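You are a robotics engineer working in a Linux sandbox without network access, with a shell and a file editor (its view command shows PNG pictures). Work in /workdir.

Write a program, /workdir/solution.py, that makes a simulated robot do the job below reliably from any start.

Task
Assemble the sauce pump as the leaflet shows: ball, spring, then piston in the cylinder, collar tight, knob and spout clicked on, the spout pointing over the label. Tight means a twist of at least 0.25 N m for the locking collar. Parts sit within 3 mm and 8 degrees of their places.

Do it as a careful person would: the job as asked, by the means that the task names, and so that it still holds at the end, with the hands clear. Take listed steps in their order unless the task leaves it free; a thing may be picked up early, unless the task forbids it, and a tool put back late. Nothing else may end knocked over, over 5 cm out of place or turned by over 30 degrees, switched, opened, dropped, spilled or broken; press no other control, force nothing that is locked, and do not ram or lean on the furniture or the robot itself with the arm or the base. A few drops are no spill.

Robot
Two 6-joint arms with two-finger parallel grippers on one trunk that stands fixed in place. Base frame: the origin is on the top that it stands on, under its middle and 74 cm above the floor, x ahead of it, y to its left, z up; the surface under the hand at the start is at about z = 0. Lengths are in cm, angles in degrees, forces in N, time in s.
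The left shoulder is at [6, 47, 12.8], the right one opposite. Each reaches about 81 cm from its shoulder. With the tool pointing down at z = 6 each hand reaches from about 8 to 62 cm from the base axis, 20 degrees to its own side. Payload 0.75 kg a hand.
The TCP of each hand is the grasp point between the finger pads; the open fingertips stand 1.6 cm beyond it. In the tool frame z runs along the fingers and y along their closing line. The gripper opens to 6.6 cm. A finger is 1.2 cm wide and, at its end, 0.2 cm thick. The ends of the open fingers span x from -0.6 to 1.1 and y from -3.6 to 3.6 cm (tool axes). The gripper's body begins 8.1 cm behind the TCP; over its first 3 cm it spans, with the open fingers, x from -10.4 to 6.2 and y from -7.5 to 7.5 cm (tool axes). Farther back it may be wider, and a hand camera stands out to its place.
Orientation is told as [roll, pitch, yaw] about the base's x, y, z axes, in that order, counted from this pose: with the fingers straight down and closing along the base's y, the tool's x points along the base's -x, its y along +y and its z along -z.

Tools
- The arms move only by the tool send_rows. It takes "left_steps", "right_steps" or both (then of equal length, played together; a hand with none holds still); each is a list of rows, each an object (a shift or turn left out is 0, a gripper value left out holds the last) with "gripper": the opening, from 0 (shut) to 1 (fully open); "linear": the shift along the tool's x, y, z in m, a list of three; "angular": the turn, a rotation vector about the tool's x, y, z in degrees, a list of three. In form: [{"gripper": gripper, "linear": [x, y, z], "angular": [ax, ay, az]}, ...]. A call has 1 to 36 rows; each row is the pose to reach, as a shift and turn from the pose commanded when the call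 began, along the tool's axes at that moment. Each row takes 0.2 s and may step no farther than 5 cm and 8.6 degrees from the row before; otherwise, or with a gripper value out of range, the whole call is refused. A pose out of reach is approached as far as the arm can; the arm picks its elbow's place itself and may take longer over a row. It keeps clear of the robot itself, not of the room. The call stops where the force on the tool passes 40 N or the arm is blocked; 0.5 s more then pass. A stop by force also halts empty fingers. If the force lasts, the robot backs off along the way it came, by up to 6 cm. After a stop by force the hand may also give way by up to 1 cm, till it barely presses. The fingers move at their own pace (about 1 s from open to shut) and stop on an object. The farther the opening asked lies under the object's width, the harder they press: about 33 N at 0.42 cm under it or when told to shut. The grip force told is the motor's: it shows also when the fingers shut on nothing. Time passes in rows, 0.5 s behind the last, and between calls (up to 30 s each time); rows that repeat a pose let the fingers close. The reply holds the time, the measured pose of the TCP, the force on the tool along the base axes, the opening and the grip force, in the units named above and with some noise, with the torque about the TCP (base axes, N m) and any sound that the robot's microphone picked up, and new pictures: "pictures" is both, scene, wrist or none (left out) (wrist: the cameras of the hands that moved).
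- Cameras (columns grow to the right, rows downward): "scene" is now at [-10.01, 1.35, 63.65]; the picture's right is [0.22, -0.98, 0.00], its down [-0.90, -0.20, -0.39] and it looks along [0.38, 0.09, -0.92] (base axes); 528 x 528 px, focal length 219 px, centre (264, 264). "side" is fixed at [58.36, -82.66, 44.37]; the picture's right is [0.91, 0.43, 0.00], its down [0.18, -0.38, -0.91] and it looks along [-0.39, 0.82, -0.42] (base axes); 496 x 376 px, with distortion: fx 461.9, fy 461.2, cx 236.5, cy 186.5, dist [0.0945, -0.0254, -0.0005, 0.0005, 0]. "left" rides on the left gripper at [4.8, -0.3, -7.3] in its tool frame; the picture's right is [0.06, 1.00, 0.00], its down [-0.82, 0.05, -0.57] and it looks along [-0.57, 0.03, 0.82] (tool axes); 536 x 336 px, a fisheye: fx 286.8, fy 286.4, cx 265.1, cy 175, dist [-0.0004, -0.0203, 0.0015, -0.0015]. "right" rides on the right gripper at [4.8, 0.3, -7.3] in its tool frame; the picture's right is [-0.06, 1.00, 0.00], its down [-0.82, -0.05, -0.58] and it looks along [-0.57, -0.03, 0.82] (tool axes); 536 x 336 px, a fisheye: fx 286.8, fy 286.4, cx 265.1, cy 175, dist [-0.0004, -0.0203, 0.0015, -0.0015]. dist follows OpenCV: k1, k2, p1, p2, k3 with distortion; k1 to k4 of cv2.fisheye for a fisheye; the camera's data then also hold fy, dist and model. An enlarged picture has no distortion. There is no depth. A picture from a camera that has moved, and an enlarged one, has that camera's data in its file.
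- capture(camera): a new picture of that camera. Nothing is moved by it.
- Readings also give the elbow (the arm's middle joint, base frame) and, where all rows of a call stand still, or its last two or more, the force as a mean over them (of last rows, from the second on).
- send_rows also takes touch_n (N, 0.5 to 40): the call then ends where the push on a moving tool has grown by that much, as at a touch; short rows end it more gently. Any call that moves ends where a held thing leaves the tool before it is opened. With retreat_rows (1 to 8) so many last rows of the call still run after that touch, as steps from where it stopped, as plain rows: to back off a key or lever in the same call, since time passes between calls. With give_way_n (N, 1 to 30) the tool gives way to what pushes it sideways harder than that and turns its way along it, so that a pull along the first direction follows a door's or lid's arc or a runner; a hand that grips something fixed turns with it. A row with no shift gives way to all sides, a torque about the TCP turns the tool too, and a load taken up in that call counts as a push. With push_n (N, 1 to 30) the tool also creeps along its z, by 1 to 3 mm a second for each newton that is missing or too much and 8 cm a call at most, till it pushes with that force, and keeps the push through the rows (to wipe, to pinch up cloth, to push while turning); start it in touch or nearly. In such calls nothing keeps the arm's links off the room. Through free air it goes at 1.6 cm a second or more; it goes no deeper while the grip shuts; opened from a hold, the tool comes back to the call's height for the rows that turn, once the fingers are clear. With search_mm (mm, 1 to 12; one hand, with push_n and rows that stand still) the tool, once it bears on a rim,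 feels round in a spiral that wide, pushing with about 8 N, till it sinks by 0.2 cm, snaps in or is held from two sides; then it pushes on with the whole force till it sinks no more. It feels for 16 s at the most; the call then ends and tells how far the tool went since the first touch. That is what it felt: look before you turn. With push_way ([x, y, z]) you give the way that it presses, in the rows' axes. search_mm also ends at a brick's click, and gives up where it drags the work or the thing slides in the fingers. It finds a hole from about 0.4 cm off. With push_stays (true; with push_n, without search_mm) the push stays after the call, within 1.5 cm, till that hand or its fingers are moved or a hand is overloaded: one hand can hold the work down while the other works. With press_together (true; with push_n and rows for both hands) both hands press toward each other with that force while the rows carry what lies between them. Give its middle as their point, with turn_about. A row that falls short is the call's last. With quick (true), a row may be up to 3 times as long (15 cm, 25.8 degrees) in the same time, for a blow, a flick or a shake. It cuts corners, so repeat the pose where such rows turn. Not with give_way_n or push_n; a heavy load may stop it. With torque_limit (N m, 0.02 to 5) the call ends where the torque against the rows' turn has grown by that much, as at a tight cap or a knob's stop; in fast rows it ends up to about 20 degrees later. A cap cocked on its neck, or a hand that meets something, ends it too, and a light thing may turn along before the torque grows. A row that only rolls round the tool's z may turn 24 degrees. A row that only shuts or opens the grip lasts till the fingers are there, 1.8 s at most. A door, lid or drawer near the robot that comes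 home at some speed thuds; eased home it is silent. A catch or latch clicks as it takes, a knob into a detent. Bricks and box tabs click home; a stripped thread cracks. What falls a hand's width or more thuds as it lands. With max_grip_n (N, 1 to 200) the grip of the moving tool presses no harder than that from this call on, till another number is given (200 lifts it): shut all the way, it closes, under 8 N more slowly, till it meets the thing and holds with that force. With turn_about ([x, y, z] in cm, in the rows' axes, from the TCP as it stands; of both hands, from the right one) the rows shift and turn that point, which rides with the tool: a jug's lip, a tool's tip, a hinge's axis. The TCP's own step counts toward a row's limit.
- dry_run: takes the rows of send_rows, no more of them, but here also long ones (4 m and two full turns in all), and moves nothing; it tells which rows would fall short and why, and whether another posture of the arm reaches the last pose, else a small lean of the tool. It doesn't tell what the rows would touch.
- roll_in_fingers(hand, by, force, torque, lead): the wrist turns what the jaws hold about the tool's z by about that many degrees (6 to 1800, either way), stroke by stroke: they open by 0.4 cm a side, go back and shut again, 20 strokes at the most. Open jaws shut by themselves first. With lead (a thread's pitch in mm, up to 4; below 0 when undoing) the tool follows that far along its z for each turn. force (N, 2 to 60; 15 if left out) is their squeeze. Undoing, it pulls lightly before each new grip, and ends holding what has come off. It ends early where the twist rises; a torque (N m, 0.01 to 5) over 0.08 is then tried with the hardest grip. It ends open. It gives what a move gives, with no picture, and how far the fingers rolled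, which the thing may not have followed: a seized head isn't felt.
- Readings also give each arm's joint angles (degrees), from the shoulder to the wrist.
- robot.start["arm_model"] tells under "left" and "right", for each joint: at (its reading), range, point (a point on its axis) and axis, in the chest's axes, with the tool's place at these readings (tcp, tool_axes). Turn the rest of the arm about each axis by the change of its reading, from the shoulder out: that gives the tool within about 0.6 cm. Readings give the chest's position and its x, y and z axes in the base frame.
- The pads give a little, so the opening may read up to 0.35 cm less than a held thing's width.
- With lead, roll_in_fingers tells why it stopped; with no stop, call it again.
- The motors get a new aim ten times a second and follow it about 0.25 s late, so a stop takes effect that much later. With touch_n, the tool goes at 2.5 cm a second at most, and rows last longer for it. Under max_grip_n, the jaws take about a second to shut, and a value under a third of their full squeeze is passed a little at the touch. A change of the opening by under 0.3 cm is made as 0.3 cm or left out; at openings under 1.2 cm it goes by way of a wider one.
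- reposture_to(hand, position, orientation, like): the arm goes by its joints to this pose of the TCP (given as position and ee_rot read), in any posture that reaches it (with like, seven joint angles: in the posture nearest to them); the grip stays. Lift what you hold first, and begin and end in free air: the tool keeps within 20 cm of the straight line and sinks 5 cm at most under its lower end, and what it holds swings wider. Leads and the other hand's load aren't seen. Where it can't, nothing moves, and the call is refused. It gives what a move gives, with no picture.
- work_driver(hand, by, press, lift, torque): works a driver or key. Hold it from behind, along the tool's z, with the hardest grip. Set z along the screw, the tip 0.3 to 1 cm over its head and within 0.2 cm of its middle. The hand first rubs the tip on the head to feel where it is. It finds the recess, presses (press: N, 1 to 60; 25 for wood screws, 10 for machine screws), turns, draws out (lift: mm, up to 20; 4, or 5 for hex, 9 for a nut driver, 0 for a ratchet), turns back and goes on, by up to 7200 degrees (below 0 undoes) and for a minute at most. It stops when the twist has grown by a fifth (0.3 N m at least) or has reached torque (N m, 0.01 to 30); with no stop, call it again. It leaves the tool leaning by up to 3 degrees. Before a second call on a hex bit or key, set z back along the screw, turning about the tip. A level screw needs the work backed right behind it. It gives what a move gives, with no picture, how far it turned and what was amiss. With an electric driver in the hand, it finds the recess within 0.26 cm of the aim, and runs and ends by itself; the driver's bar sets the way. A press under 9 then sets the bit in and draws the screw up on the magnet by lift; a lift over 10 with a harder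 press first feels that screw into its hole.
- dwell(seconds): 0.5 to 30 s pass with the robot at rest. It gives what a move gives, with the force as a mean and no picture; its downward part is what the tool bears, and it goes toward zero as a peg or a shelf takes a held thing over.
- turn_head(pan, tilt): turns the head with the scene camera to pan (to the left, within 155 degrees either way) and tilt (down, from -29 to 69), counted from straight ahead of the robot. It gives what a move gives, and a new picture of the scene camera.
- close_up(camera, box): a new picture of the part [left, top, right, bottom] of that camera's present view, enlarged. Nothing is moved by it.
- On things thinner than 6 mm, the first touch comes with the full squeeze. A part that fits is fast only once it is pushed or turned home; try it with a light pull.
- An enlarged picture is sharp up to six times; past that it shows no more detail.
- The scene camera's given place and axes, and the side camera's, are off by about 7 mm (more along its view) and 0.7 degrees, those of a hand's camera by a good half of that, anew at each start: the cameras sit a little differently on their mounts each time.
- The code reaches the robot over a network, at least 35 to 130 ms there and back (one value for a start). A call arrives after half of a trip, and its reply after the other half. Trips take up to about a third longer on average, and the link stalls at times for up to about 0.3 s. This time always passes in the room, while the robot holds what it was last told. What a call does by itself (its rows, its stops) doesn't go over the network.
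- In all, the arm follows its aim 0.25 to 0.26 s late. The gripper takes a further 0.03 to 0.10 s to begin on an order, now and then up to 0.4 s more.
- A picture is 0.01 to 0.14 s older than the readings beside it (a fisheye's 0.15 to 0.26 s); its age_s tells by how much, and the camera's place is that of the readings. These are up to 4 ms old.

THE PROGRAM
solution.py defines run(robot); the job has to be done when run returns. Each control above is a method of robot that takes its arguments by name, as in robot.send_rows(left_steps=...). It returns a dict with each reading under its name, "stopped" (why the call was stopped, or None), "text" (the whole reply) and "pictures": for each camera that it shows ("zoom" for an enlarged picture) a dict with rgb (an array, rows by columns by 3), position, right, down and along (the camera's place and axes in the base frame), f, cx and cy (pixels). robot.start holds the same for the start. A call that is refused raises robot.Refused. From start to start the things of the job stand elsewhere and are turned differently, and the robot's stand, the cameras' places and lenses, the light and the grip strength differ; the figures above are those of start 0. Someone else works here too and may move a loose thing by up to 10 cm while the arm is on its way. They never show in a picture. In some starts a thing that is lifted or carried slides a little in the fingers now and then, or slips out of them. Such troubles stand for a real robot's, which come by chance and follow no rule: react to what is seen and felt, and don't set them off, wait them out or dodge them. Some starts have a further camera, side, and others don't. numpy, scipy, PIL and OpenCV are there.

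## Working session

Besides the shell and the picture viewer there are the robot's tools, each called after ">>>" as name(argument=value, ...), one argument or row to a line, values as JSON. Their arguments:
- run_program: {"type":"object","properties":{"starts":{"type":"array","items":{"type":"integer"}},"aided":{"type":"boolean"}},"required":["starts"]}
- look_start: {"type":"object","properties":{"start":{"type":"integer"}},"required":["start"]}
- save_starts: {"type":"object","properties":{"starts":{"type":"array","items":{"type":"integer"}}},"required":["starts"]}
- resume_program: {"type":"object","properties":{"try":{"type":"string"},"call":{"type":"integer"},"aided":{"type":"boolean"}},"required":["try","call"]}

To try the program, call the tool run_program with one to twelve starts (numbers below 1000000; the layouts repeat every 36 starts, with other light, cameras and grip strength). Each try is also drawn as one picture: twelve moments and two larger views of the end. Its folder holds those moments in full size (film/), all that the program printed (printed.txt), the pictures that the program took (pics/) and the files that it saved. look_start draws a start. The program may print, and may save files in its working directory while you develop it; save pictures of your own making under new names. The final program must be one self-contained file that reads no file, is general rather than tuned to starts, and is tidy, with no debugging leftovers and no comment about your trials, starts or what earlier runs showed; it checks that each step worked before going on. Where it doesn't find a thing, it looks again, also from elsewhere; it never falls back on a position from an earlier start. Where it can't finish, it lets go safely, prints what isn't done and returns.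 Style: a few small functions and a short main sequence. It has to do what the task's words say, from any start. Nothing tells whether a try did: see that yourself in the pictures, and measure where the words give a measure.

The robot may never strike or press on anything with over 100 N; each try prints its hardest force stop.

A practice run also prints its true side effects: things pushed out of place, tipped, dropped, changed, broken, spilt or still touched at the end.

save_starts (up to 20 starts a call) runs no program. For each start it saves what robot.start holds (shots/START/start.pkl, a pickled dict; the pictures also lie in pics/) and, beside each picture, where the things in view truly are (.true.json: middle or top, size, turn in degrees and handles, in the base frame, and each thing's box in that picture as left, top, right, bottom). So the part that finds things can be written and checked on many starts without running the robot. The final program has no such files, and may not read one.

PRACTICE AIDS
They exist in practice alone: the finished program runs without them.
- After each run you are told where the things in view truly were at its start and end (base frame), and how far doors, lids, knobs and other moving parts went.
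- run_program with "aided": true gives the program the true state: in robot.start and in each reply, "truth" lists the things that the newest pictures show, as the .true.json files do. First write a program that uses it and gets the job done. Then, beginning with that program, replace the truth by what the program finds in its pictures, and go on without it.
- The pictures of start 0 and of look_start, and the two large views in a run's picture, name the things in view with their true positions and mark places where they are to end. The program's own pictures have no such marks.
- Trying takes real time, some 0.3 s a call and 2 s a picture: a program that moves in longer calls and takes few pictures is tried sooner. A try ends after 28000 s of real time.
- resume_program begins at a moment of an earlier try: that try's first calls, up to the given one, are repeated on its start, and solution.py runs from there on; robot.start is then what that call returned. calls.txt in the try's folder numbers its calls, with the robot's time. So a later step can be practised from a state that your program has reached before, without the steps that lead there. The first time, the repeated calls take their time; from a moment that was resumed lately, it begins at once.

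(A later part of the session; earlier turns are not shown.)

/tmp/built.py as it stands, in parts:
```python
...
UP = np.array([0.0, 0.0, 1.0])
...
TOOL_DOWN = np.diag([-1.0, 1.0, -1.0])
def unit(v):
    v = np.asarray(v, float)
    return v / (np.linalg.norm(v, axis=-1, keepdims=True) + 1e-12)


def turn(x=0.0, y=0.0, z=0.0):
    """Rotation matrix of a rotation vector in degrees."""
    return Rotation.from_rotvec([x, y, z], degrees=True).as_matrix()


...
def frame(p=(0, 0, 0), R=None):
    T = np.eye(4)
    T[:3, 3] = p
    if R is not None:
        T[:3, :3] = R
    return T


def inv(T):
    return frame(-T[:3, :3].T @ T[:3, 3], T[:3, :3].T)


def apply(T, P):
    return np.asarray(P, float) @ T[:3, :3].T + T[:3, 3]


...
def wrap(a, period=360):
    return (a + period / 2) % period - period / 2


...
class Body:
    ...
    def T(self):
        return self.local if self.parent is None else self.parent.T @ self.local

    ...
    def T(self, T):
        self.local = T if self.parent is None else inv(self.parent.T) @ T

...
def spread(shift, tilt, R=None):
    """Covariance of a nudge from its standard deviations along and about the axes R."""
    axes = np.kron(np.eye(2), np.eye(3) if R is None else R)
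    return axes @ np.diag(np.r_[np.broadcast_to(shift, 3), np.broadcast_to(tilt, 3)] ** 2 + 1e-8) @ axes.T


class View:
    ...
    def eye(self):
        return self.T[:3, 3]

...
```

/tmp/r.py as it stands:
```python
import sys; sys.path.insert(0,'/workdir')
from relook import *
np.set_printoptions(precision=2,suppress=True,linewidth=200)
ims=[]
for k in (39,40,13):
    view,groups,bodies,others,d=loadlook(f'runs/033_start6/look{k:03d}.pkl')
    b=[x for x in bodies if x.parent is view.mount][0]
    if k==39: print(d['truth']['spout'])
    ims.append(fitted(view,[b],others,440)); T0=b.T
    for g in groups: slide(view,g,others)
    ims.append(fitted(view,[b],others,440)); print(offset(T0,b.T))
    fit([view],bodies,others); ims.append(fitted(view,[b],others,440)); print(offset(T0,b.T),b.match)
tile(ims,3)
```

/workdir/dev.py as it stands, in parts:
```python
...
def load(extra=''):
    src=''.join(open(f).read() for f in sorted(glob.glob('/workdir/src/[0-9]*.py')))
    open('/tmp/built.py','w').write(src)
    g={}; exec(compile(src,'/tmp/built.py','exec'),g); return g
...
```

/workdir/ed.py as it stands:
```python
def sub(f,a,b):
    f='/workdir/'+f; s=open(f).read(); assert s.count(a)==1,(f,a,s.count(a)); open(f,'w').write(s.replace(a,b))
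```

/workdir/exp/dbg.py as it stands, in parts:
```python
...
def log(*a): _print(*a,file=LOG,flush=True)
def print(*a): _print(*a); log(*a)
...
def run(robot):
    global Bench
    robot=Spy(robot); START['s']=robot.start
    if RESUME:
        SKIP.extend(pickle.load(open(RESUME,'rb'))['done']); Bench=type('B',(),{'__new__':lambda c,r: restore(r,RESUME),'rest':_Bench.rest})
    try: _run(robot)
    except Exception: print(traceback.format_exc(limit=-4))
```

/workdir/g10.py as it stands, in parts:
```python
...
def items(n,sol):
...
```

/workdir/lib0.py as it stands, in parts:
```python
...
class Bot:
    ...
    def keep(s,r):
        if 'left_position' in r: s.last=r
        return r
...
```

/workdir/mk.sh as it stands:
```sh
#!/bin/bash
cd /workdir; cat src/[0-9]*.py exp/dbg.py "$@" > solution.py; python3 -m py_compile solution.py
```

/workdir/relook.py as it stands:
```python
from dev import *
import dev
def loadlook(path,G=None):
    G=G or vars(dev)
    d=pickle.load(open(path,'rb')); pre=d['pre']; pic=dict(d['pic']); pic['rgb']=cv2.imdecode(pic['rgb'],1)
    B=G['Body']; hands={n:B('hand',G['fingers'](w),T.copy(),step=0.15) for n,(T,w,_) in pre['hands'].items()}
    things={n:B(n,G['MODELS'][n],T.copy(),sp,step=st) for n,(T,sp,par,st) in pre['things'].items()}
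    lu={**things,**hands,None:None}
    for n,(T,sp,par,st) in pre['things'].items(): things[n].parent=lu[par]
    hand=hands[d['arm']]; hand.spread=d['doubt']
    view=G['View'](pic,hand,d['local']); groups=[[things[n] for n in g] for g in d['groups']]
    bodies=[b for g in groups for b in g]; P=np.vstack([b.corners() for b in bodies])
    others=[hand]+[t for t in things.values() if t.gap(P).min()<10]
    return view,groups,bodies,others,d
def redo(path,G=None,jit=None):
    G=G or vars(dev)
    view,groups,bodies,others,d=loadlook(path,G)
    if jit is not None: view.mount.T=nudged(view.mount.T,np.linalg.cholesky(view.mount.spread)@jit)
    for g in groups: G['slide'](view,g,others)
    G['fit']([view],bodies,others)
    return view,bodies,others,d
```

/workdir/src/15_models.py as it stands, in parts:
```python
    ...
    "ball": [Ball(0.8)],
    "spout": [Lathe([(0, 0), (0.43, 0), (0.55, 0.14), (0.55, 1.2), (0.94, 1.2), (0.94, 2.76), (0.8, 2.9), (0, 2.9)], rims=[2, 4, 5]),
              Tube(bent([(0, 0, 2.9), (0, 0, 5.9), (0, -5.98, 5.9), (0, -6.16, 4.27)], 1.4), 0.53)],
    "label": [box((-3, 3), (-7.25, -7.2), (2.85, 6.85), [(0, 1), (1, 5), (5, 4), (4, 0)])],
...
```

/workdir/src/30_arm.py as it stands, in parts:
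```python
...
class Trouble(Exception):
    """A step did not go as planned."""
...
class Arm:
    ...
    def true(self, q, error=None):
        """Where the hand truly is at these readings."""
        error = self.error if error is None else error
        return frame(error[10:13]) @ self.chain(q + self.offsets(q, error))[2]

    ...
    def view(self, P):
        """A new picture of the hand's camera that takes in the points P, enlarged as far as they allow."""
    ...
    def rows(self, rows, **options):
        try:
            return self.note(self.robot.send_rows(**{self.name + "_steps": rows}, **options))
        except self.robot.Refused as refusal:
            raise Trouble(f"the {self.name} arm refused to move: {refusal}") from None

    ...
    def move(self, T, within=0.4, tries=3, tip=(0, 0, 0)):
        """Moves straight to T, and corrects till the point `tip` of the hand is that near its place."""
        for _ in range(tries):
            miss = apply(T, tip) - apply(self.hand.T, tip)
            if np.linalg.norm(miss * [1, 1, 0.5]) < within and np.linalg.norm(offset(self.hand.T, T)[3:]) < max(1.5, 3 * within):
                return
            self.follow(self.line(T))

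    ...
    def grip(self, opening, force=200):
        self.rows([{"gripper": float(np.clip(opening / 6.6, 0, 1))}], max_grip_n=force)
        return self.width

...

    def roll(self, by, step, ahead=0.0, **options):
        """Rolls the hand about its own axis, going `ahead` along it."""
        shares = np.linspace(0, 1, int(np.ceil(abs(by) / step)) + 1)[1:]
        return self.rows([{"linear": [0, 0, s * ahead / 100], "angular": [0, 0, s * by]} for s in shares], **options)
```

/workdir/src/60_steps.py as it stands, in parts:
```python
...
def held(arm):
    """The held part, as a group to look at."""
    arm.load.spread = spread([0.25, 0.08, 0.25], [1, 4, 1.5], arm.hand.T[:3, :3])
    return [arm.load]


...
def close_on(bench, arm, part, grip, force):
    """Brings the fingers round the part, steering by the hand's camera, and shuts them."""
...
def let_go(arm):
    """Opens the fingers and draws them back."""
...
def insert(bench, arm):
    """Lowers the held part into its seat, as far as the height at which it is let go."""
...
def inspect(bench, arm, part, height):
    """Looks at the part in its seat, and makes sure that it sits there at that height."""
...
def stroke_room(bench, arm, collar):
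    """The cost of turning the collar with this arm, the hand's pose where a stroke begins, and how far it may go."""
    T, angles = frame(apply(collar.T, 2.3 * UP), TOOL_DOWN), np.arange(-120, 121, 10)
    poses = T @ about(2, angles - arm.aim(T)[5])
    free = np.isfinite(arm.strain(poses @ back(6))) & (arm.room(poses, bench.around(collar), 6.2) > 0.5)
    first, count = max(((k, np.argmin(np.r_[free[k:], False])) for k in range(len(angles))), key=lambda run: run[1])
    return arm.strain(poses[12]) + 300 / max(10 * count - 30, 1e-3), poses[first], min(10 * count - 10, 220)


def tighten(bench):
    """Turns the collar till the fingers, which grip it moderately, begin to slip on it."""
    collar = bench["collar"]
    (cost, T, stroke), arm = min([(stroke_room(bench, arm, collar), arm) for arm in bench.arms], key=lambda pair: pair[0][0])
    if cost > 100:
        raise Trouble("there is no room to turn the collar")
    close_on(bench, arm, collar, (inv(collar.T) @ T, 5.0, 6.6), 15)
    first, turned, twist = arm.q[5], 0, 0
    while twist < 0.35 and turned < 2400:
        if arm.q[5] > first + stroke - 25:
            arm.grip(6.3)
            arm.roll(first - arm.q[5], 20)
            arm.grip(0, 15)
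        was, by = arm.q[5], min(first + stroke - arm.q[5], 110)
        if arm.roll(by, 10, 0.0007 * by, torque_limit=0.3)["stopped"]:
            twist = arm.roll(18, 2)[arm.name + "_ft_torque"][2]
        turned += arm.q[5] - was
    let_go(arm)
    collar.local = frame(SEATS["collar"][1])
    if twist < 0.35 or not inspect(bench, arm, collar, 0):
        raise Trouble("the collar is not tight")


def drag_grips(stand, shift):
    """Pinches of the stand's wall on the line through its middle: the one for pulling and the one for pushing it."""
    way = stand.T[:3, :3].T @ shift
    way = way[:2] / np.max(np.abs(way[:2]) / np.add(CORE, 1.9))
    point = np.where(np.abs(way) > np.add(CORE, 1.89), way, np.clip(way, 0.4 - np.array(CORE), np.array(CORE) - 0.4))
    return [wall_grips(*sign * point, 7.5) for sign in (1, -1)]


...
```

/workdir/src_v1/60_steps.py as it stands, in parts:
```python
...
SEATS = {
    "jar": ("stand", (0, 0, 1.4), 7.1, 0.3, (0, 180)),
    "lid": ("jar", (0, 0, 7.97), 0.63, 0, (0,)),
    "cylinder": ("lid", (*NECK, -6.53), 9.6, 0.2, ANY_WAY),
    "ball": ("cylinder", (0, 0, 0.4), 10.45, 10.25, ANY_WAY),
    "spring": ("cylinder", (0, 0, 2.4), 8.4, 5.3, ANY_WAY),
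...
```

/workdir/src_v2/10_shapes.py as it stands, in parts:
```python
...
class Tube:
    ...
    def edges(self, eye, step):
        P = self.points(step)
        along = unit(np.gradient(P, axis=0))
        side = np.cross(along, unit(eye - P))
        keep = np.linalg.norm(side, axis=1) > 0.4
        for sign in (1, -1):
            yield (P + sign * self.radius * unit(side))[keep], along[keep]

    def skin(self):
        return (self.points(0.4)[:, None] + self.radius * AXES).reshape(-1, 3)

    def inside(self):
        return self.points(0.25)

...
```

View /workdir/v.png

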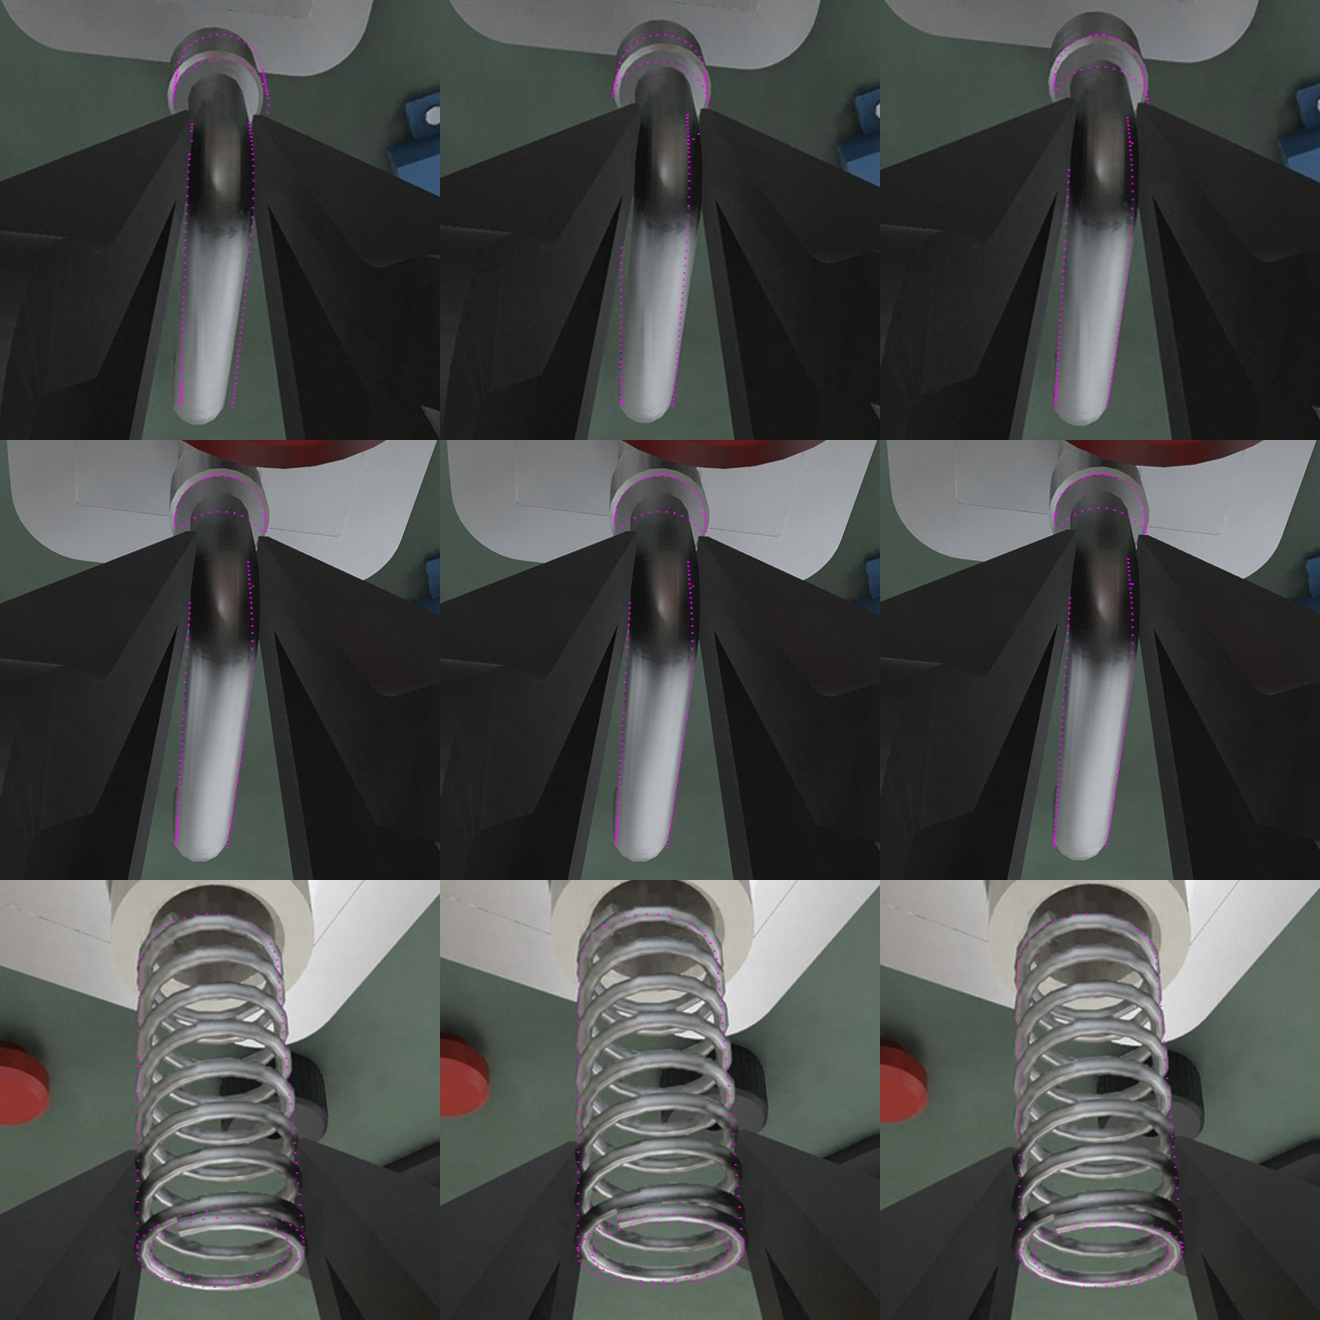

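```bash
cd /workdir; cat > /tmp/e.py <<'E'
import sys; sys.path.insert(0,'/workdir')
from ed import sub
sub('src/10_shapes.py','''        for sign in (1, -1):
            yield (P + sign * self.radius * unit(side))[keep], along[keep]
''','''        for sign in (1, -1):
            yield (P + sign * self.radius * unit(side))[keep], along[keep]
        k, a = np.linalg.norm(side, axis=1).argmin(), np.linspace(-1, 1, 15)[:, None]
        bend = np.cross(np.gradient(along, axis=0)[k], unit(eye - P[k]))
        if not keep[k] and np.linalg.norm(bend) > 0.2 * step:
            out = np.cos(a) * np.cross(unit(bend), unit(eye - P[k])) + np.sin(a) * unit(bend)
            yield P[k] + self.radius * out, np.cross(unit(eye - P[k]), out)
''')
sub('src/15_models.py','''(0.8, 2.9), (0, 2.9)], rims=[2, 4, 5])''','''(0.8, 2.9), (0.56, 2.9), (0, 2.9)], rims=[2, 4, 5, 7])''')
sub('src/60_steps.py','''    arm.load.spread = spread([0.25, 0.08, 0.25], [1, 4, 1.5], arm.hand.T[:3, :3])
''','''    lever = np.eye(6)
    lever[:3, 3:] = np.radians(np.cross(np.eye(3), arm.load.p - apply(arm.hand.T, (0.2, 0, 1))).T)
    arm.load.spread = lever @ spread([0.2, 0.08, 0.2], [1, 4, 1.5], arm.hand.T[:3, :3]) @ lever.T
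''')
sub('src/30_arm.py','''    def roll(self, by, step, ahead=0.0, **options):
        """Rolls the hand about its own axis, going `ahead` along it."""
        shares = np.linspace(0, 1, int(np.ceil(abs(by) / step)) + 1)[1:]
        return self.rows([{"linear": [0, 0, s * ahead / 100], "angular": [0, 0, s * by]} for s in shares], **options)''','''    def roll(self, by, step, **options):
        """Rolls the hand about its own axis."""
        return self.rows([{"angular": [0, 0, a]} for a in np.linspace(0, by, int(abs(by) / step) + 2)[1:]], **options)''')
s=open('src/60_steps.py').read()
a=s.index('def tighten(bench):'); b=s.index('def drag_grips')
s=s[:a]+'''def twist(arm):
    """Turns on in small steps till the collar resists enough, and returns the greatest twist that it bore."""
    twists = [0.0]
    while len(twists) < 20 and twists[-1] < 0.5 and arm.width > arm.held_width - 0.3:
        twists.append(arm.roll(1.9, 2)[arm.name + "_ft_torque"][2])
    return max(twists)


def tighten(bench):
    """Runs the collar down with a light grip, which slips before anything comes to harm, and then draws it tight."""
    collar = bench["collar"]
    (cost, T, stroke), arm = min([(stroke_room(bench, arm, collar), arm) for arm in bench.arms], key=lambda pair: pair[0][0])
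    if cost > 100:
        raise Trouble("there is no room to turn the collar")
    close_on(bench, arm, collar, (inv(collar.T) @ T, 5.0, 6.6), 15)
    home, seated, tight = arm.q, False, False
    for _ in range(int(2600 / stroke)):
        tight = seated and twist(arm) > 0.42
        if tight:
            break
        seated = not seated and bool(arm.roll(stroke, 10, torque_limit=0.3)["stopped"])
        arm.grip(6.6)
        arm.roll(home[5] - arm.q[5], 20)
        arm.move(arm.true(home), 0.1, 2)
        arm.held_width = arm.grip(0, 200 if seated else 15)
    let_go(arm)
    collar.local = frame(SEATS["collar"][1])
    if not tight or not inspect(bench, arm, collar, 0):
        raise Trouble("the collar is not tight")


'''+s[b:]
open('src/60_steps.py','w').write(s)
sub('src/60_steps.py','frame(apply(collar.T, 2.3 * UP), TOOL_DOWN)','frame(apply(collar.T, 2.0 * UP), TOOL_DOWN)')
sub('src/60_steps.py','poses[first], min(10 * count - 10, 220)','poses[first], min(10 * count - 10, 175)')
sub('src/60_steps.py','np.arange(-120, 121, 10)','np.arange(-100, 101, 10)')
E
python3 /tmp/e.py; cat >> relook.py <<'E'
def reheld(view,bodies,G=None):
    G=G or vars(dev)
    class A: pass
    for b in bodies:
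        if b.parent is view.mount: a=A(); a.load=b; a.hand=view.mount; G['held'](a)
E
sed -i 's/^    if k==39: print.*/    reheld(view,bodies)/' /tmp/r.py; sed -i 's/(39,40,13)/(39,36,13)/' /tmp/r.py; python3 /tmp/r.py
```

```text
[-0.02  0.23 -0.05  1.71 -0.28 -0.41]
[-0.15  0.18 -0.19  0.98  1.73 -1.55] 0.6772283741589555
[-0.05  0.11  0.09 -0.22 -0.2   0.07]
[ 0.09 -0.03  0.23 -0.19 -2.08  0.7 ] 0.5522264601383158
[-0.    0.01  0.02 -0.11  0.03  0.02]
[-0.08 -0.06 -0.15 -2.71  0.12 -0.14] 0.5152908285516447
```

View /workdir/v.png

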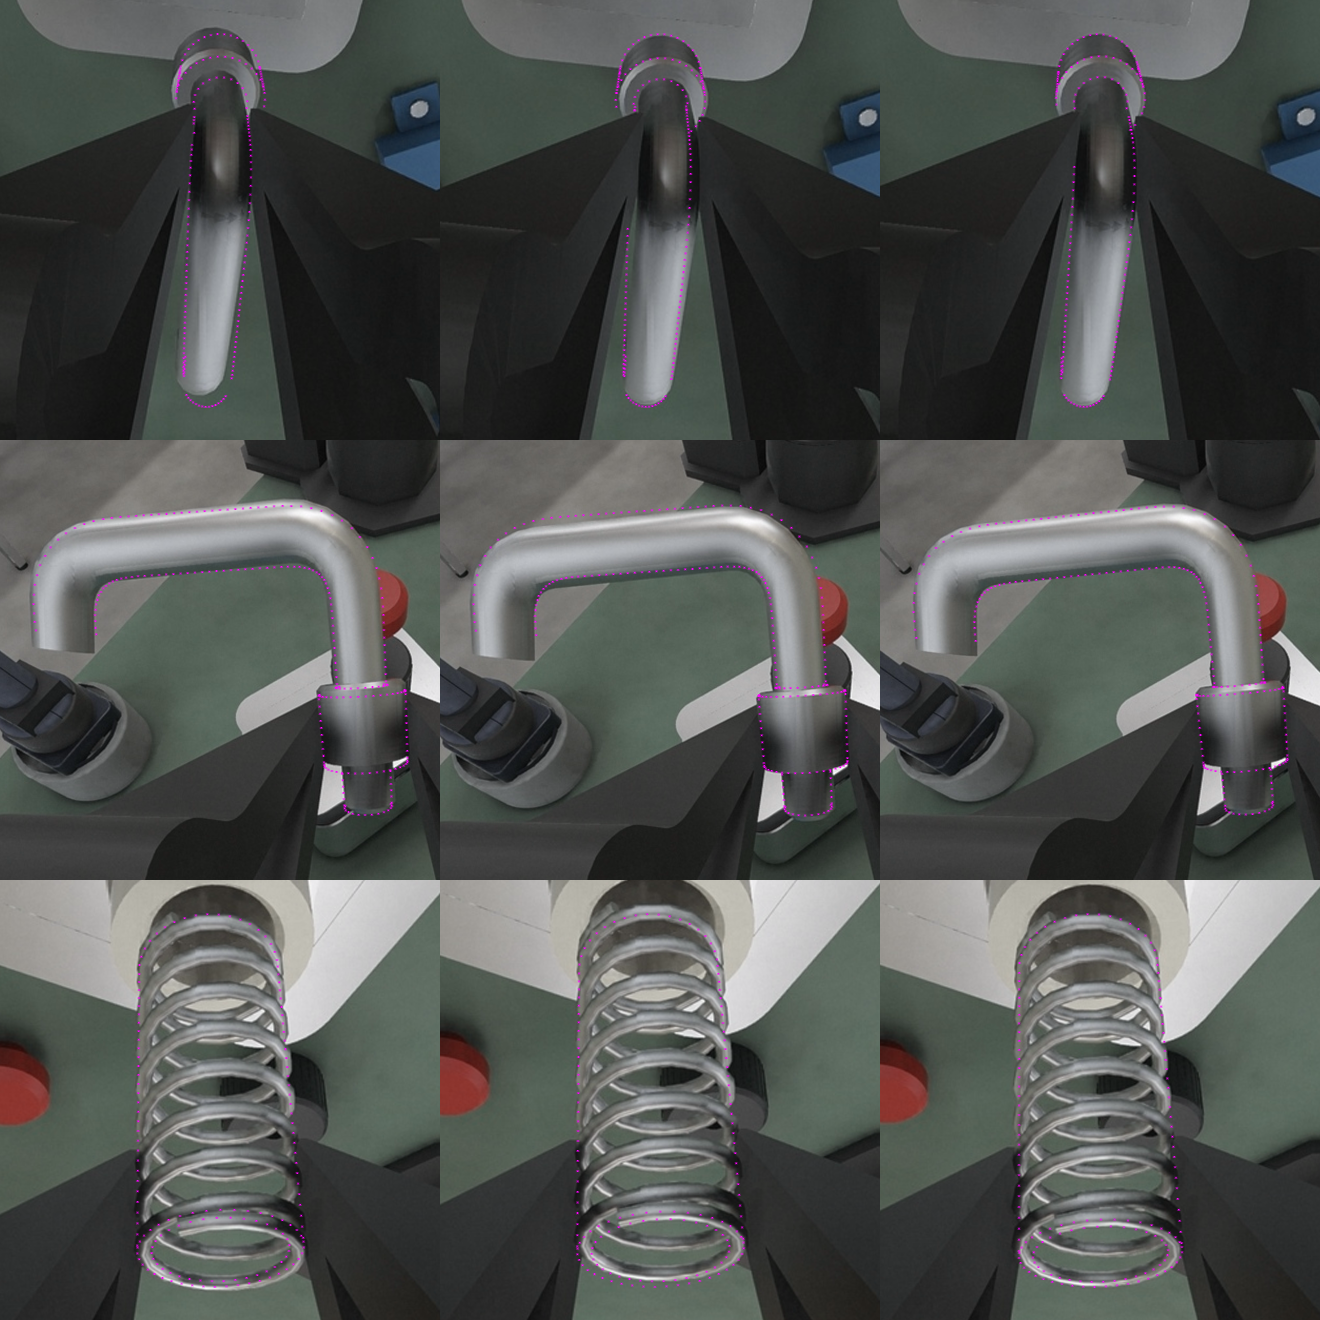

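```bash
cd /workdir; cat > /tmp/e.py <<'E'
import sys; sys.path.insert(0,'/workdir')
from ed import sub
sub('src/15_models.py','1.4), 0.53)','1.4), 0.54)')
sub('exp/dbg.py','''    except Exception: print(traceback.format_exc(limit=-4))''','''    except Exception: print(traceback.format_exc(limit=-4))
    robot.capture(camera='scene'); tr=robot.truth
    if 'stand' in tr:
        S=frame([*tr['stand']['centre'][:2],0],turn(z=tr['stand']['yaw'])); out=[]
        for n,c in dict(jar=(0,0,5.7),lid=(0,0,10.9),cylinder=(0,1.8,8.2),ball=(0,1.8,4),spring=(0,1.8,7.6),piston=(0,1.8,13.9),collar=(0,1.8,12.8),knob=(0,1.8,18.1),spout=(0,-6.5,13.5)).items():
            if n in tr:
                d=apply(inv(S),tr[n]['centre'])-c; y=wrap(tr[n]['yaw']-tr['stand']['yaw'],180 if n=='jar' else 360)*(n in('jar','lid','spout')); t=tr[n]['tilt']*(n!='ball')
                if np.linalg.norm(d)>0.25 or abs(y)>3 or t>2: out.append(f'{n}{d.round(1)}y{y:.0f}t{t}')
        log('FINAL',*out)''')
E
python3 /tmp/e.py; cat > sum.py <<'E'
import sys,glob,re
for d in sorted(x for a in sys.argv[1:] for x in glob.glob(f'runs/{a}_start*')):
    L=open(d+'/log.txt').read().splitlines(); out=[]; step=[]
    for l in L:
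        if l.startswith('Trouble: '): step.append(l[9:70])
        elif l.startswith('The ') and 'assembled' not in l: step.append(l[:18]+'..unseen')
        elif l.startswith('   !') and 'snap' not in l and 'torque grew' not in l and 'felt' not in l and 'search' not in l: step.append(l[4:90])
        elif 'search_mm' in l: step.append('search')
        elif l.startswith('  pick') and ' table ' in l: step.append('table')
        elif l.startswith('  shift') and '[0. 0. 0.]' not in l: step.append('drag')
        elif l.startswith('=='):
            if step: out.append(l.split()[1].replace('put_in_','')+': '+'; '.join(f'{s} x{step.count(s)}' if step.count(s)>1 else s for s in dict.fromkeys(step)))
            step=[]; last=l
        elif l.startswith(('FINAL','Not done')) or re.match(r'\w*Error',l): out.append(l[:110] if l[0]=='N' else l)
    tw=[l.split('Mz')[1].split()[0] for l in L if ' roll {} ' in l and abs(float(l.split('moved[')[1].split(']')[0].split()[-1]))<4]
    print(d[5:],last.split('call')[1][:32],'tw',len(tw),tw[-2:]); [print('     ',o) for o in out if o!='FINAL']
E
./mk.sh
```

```text
(no output)
```

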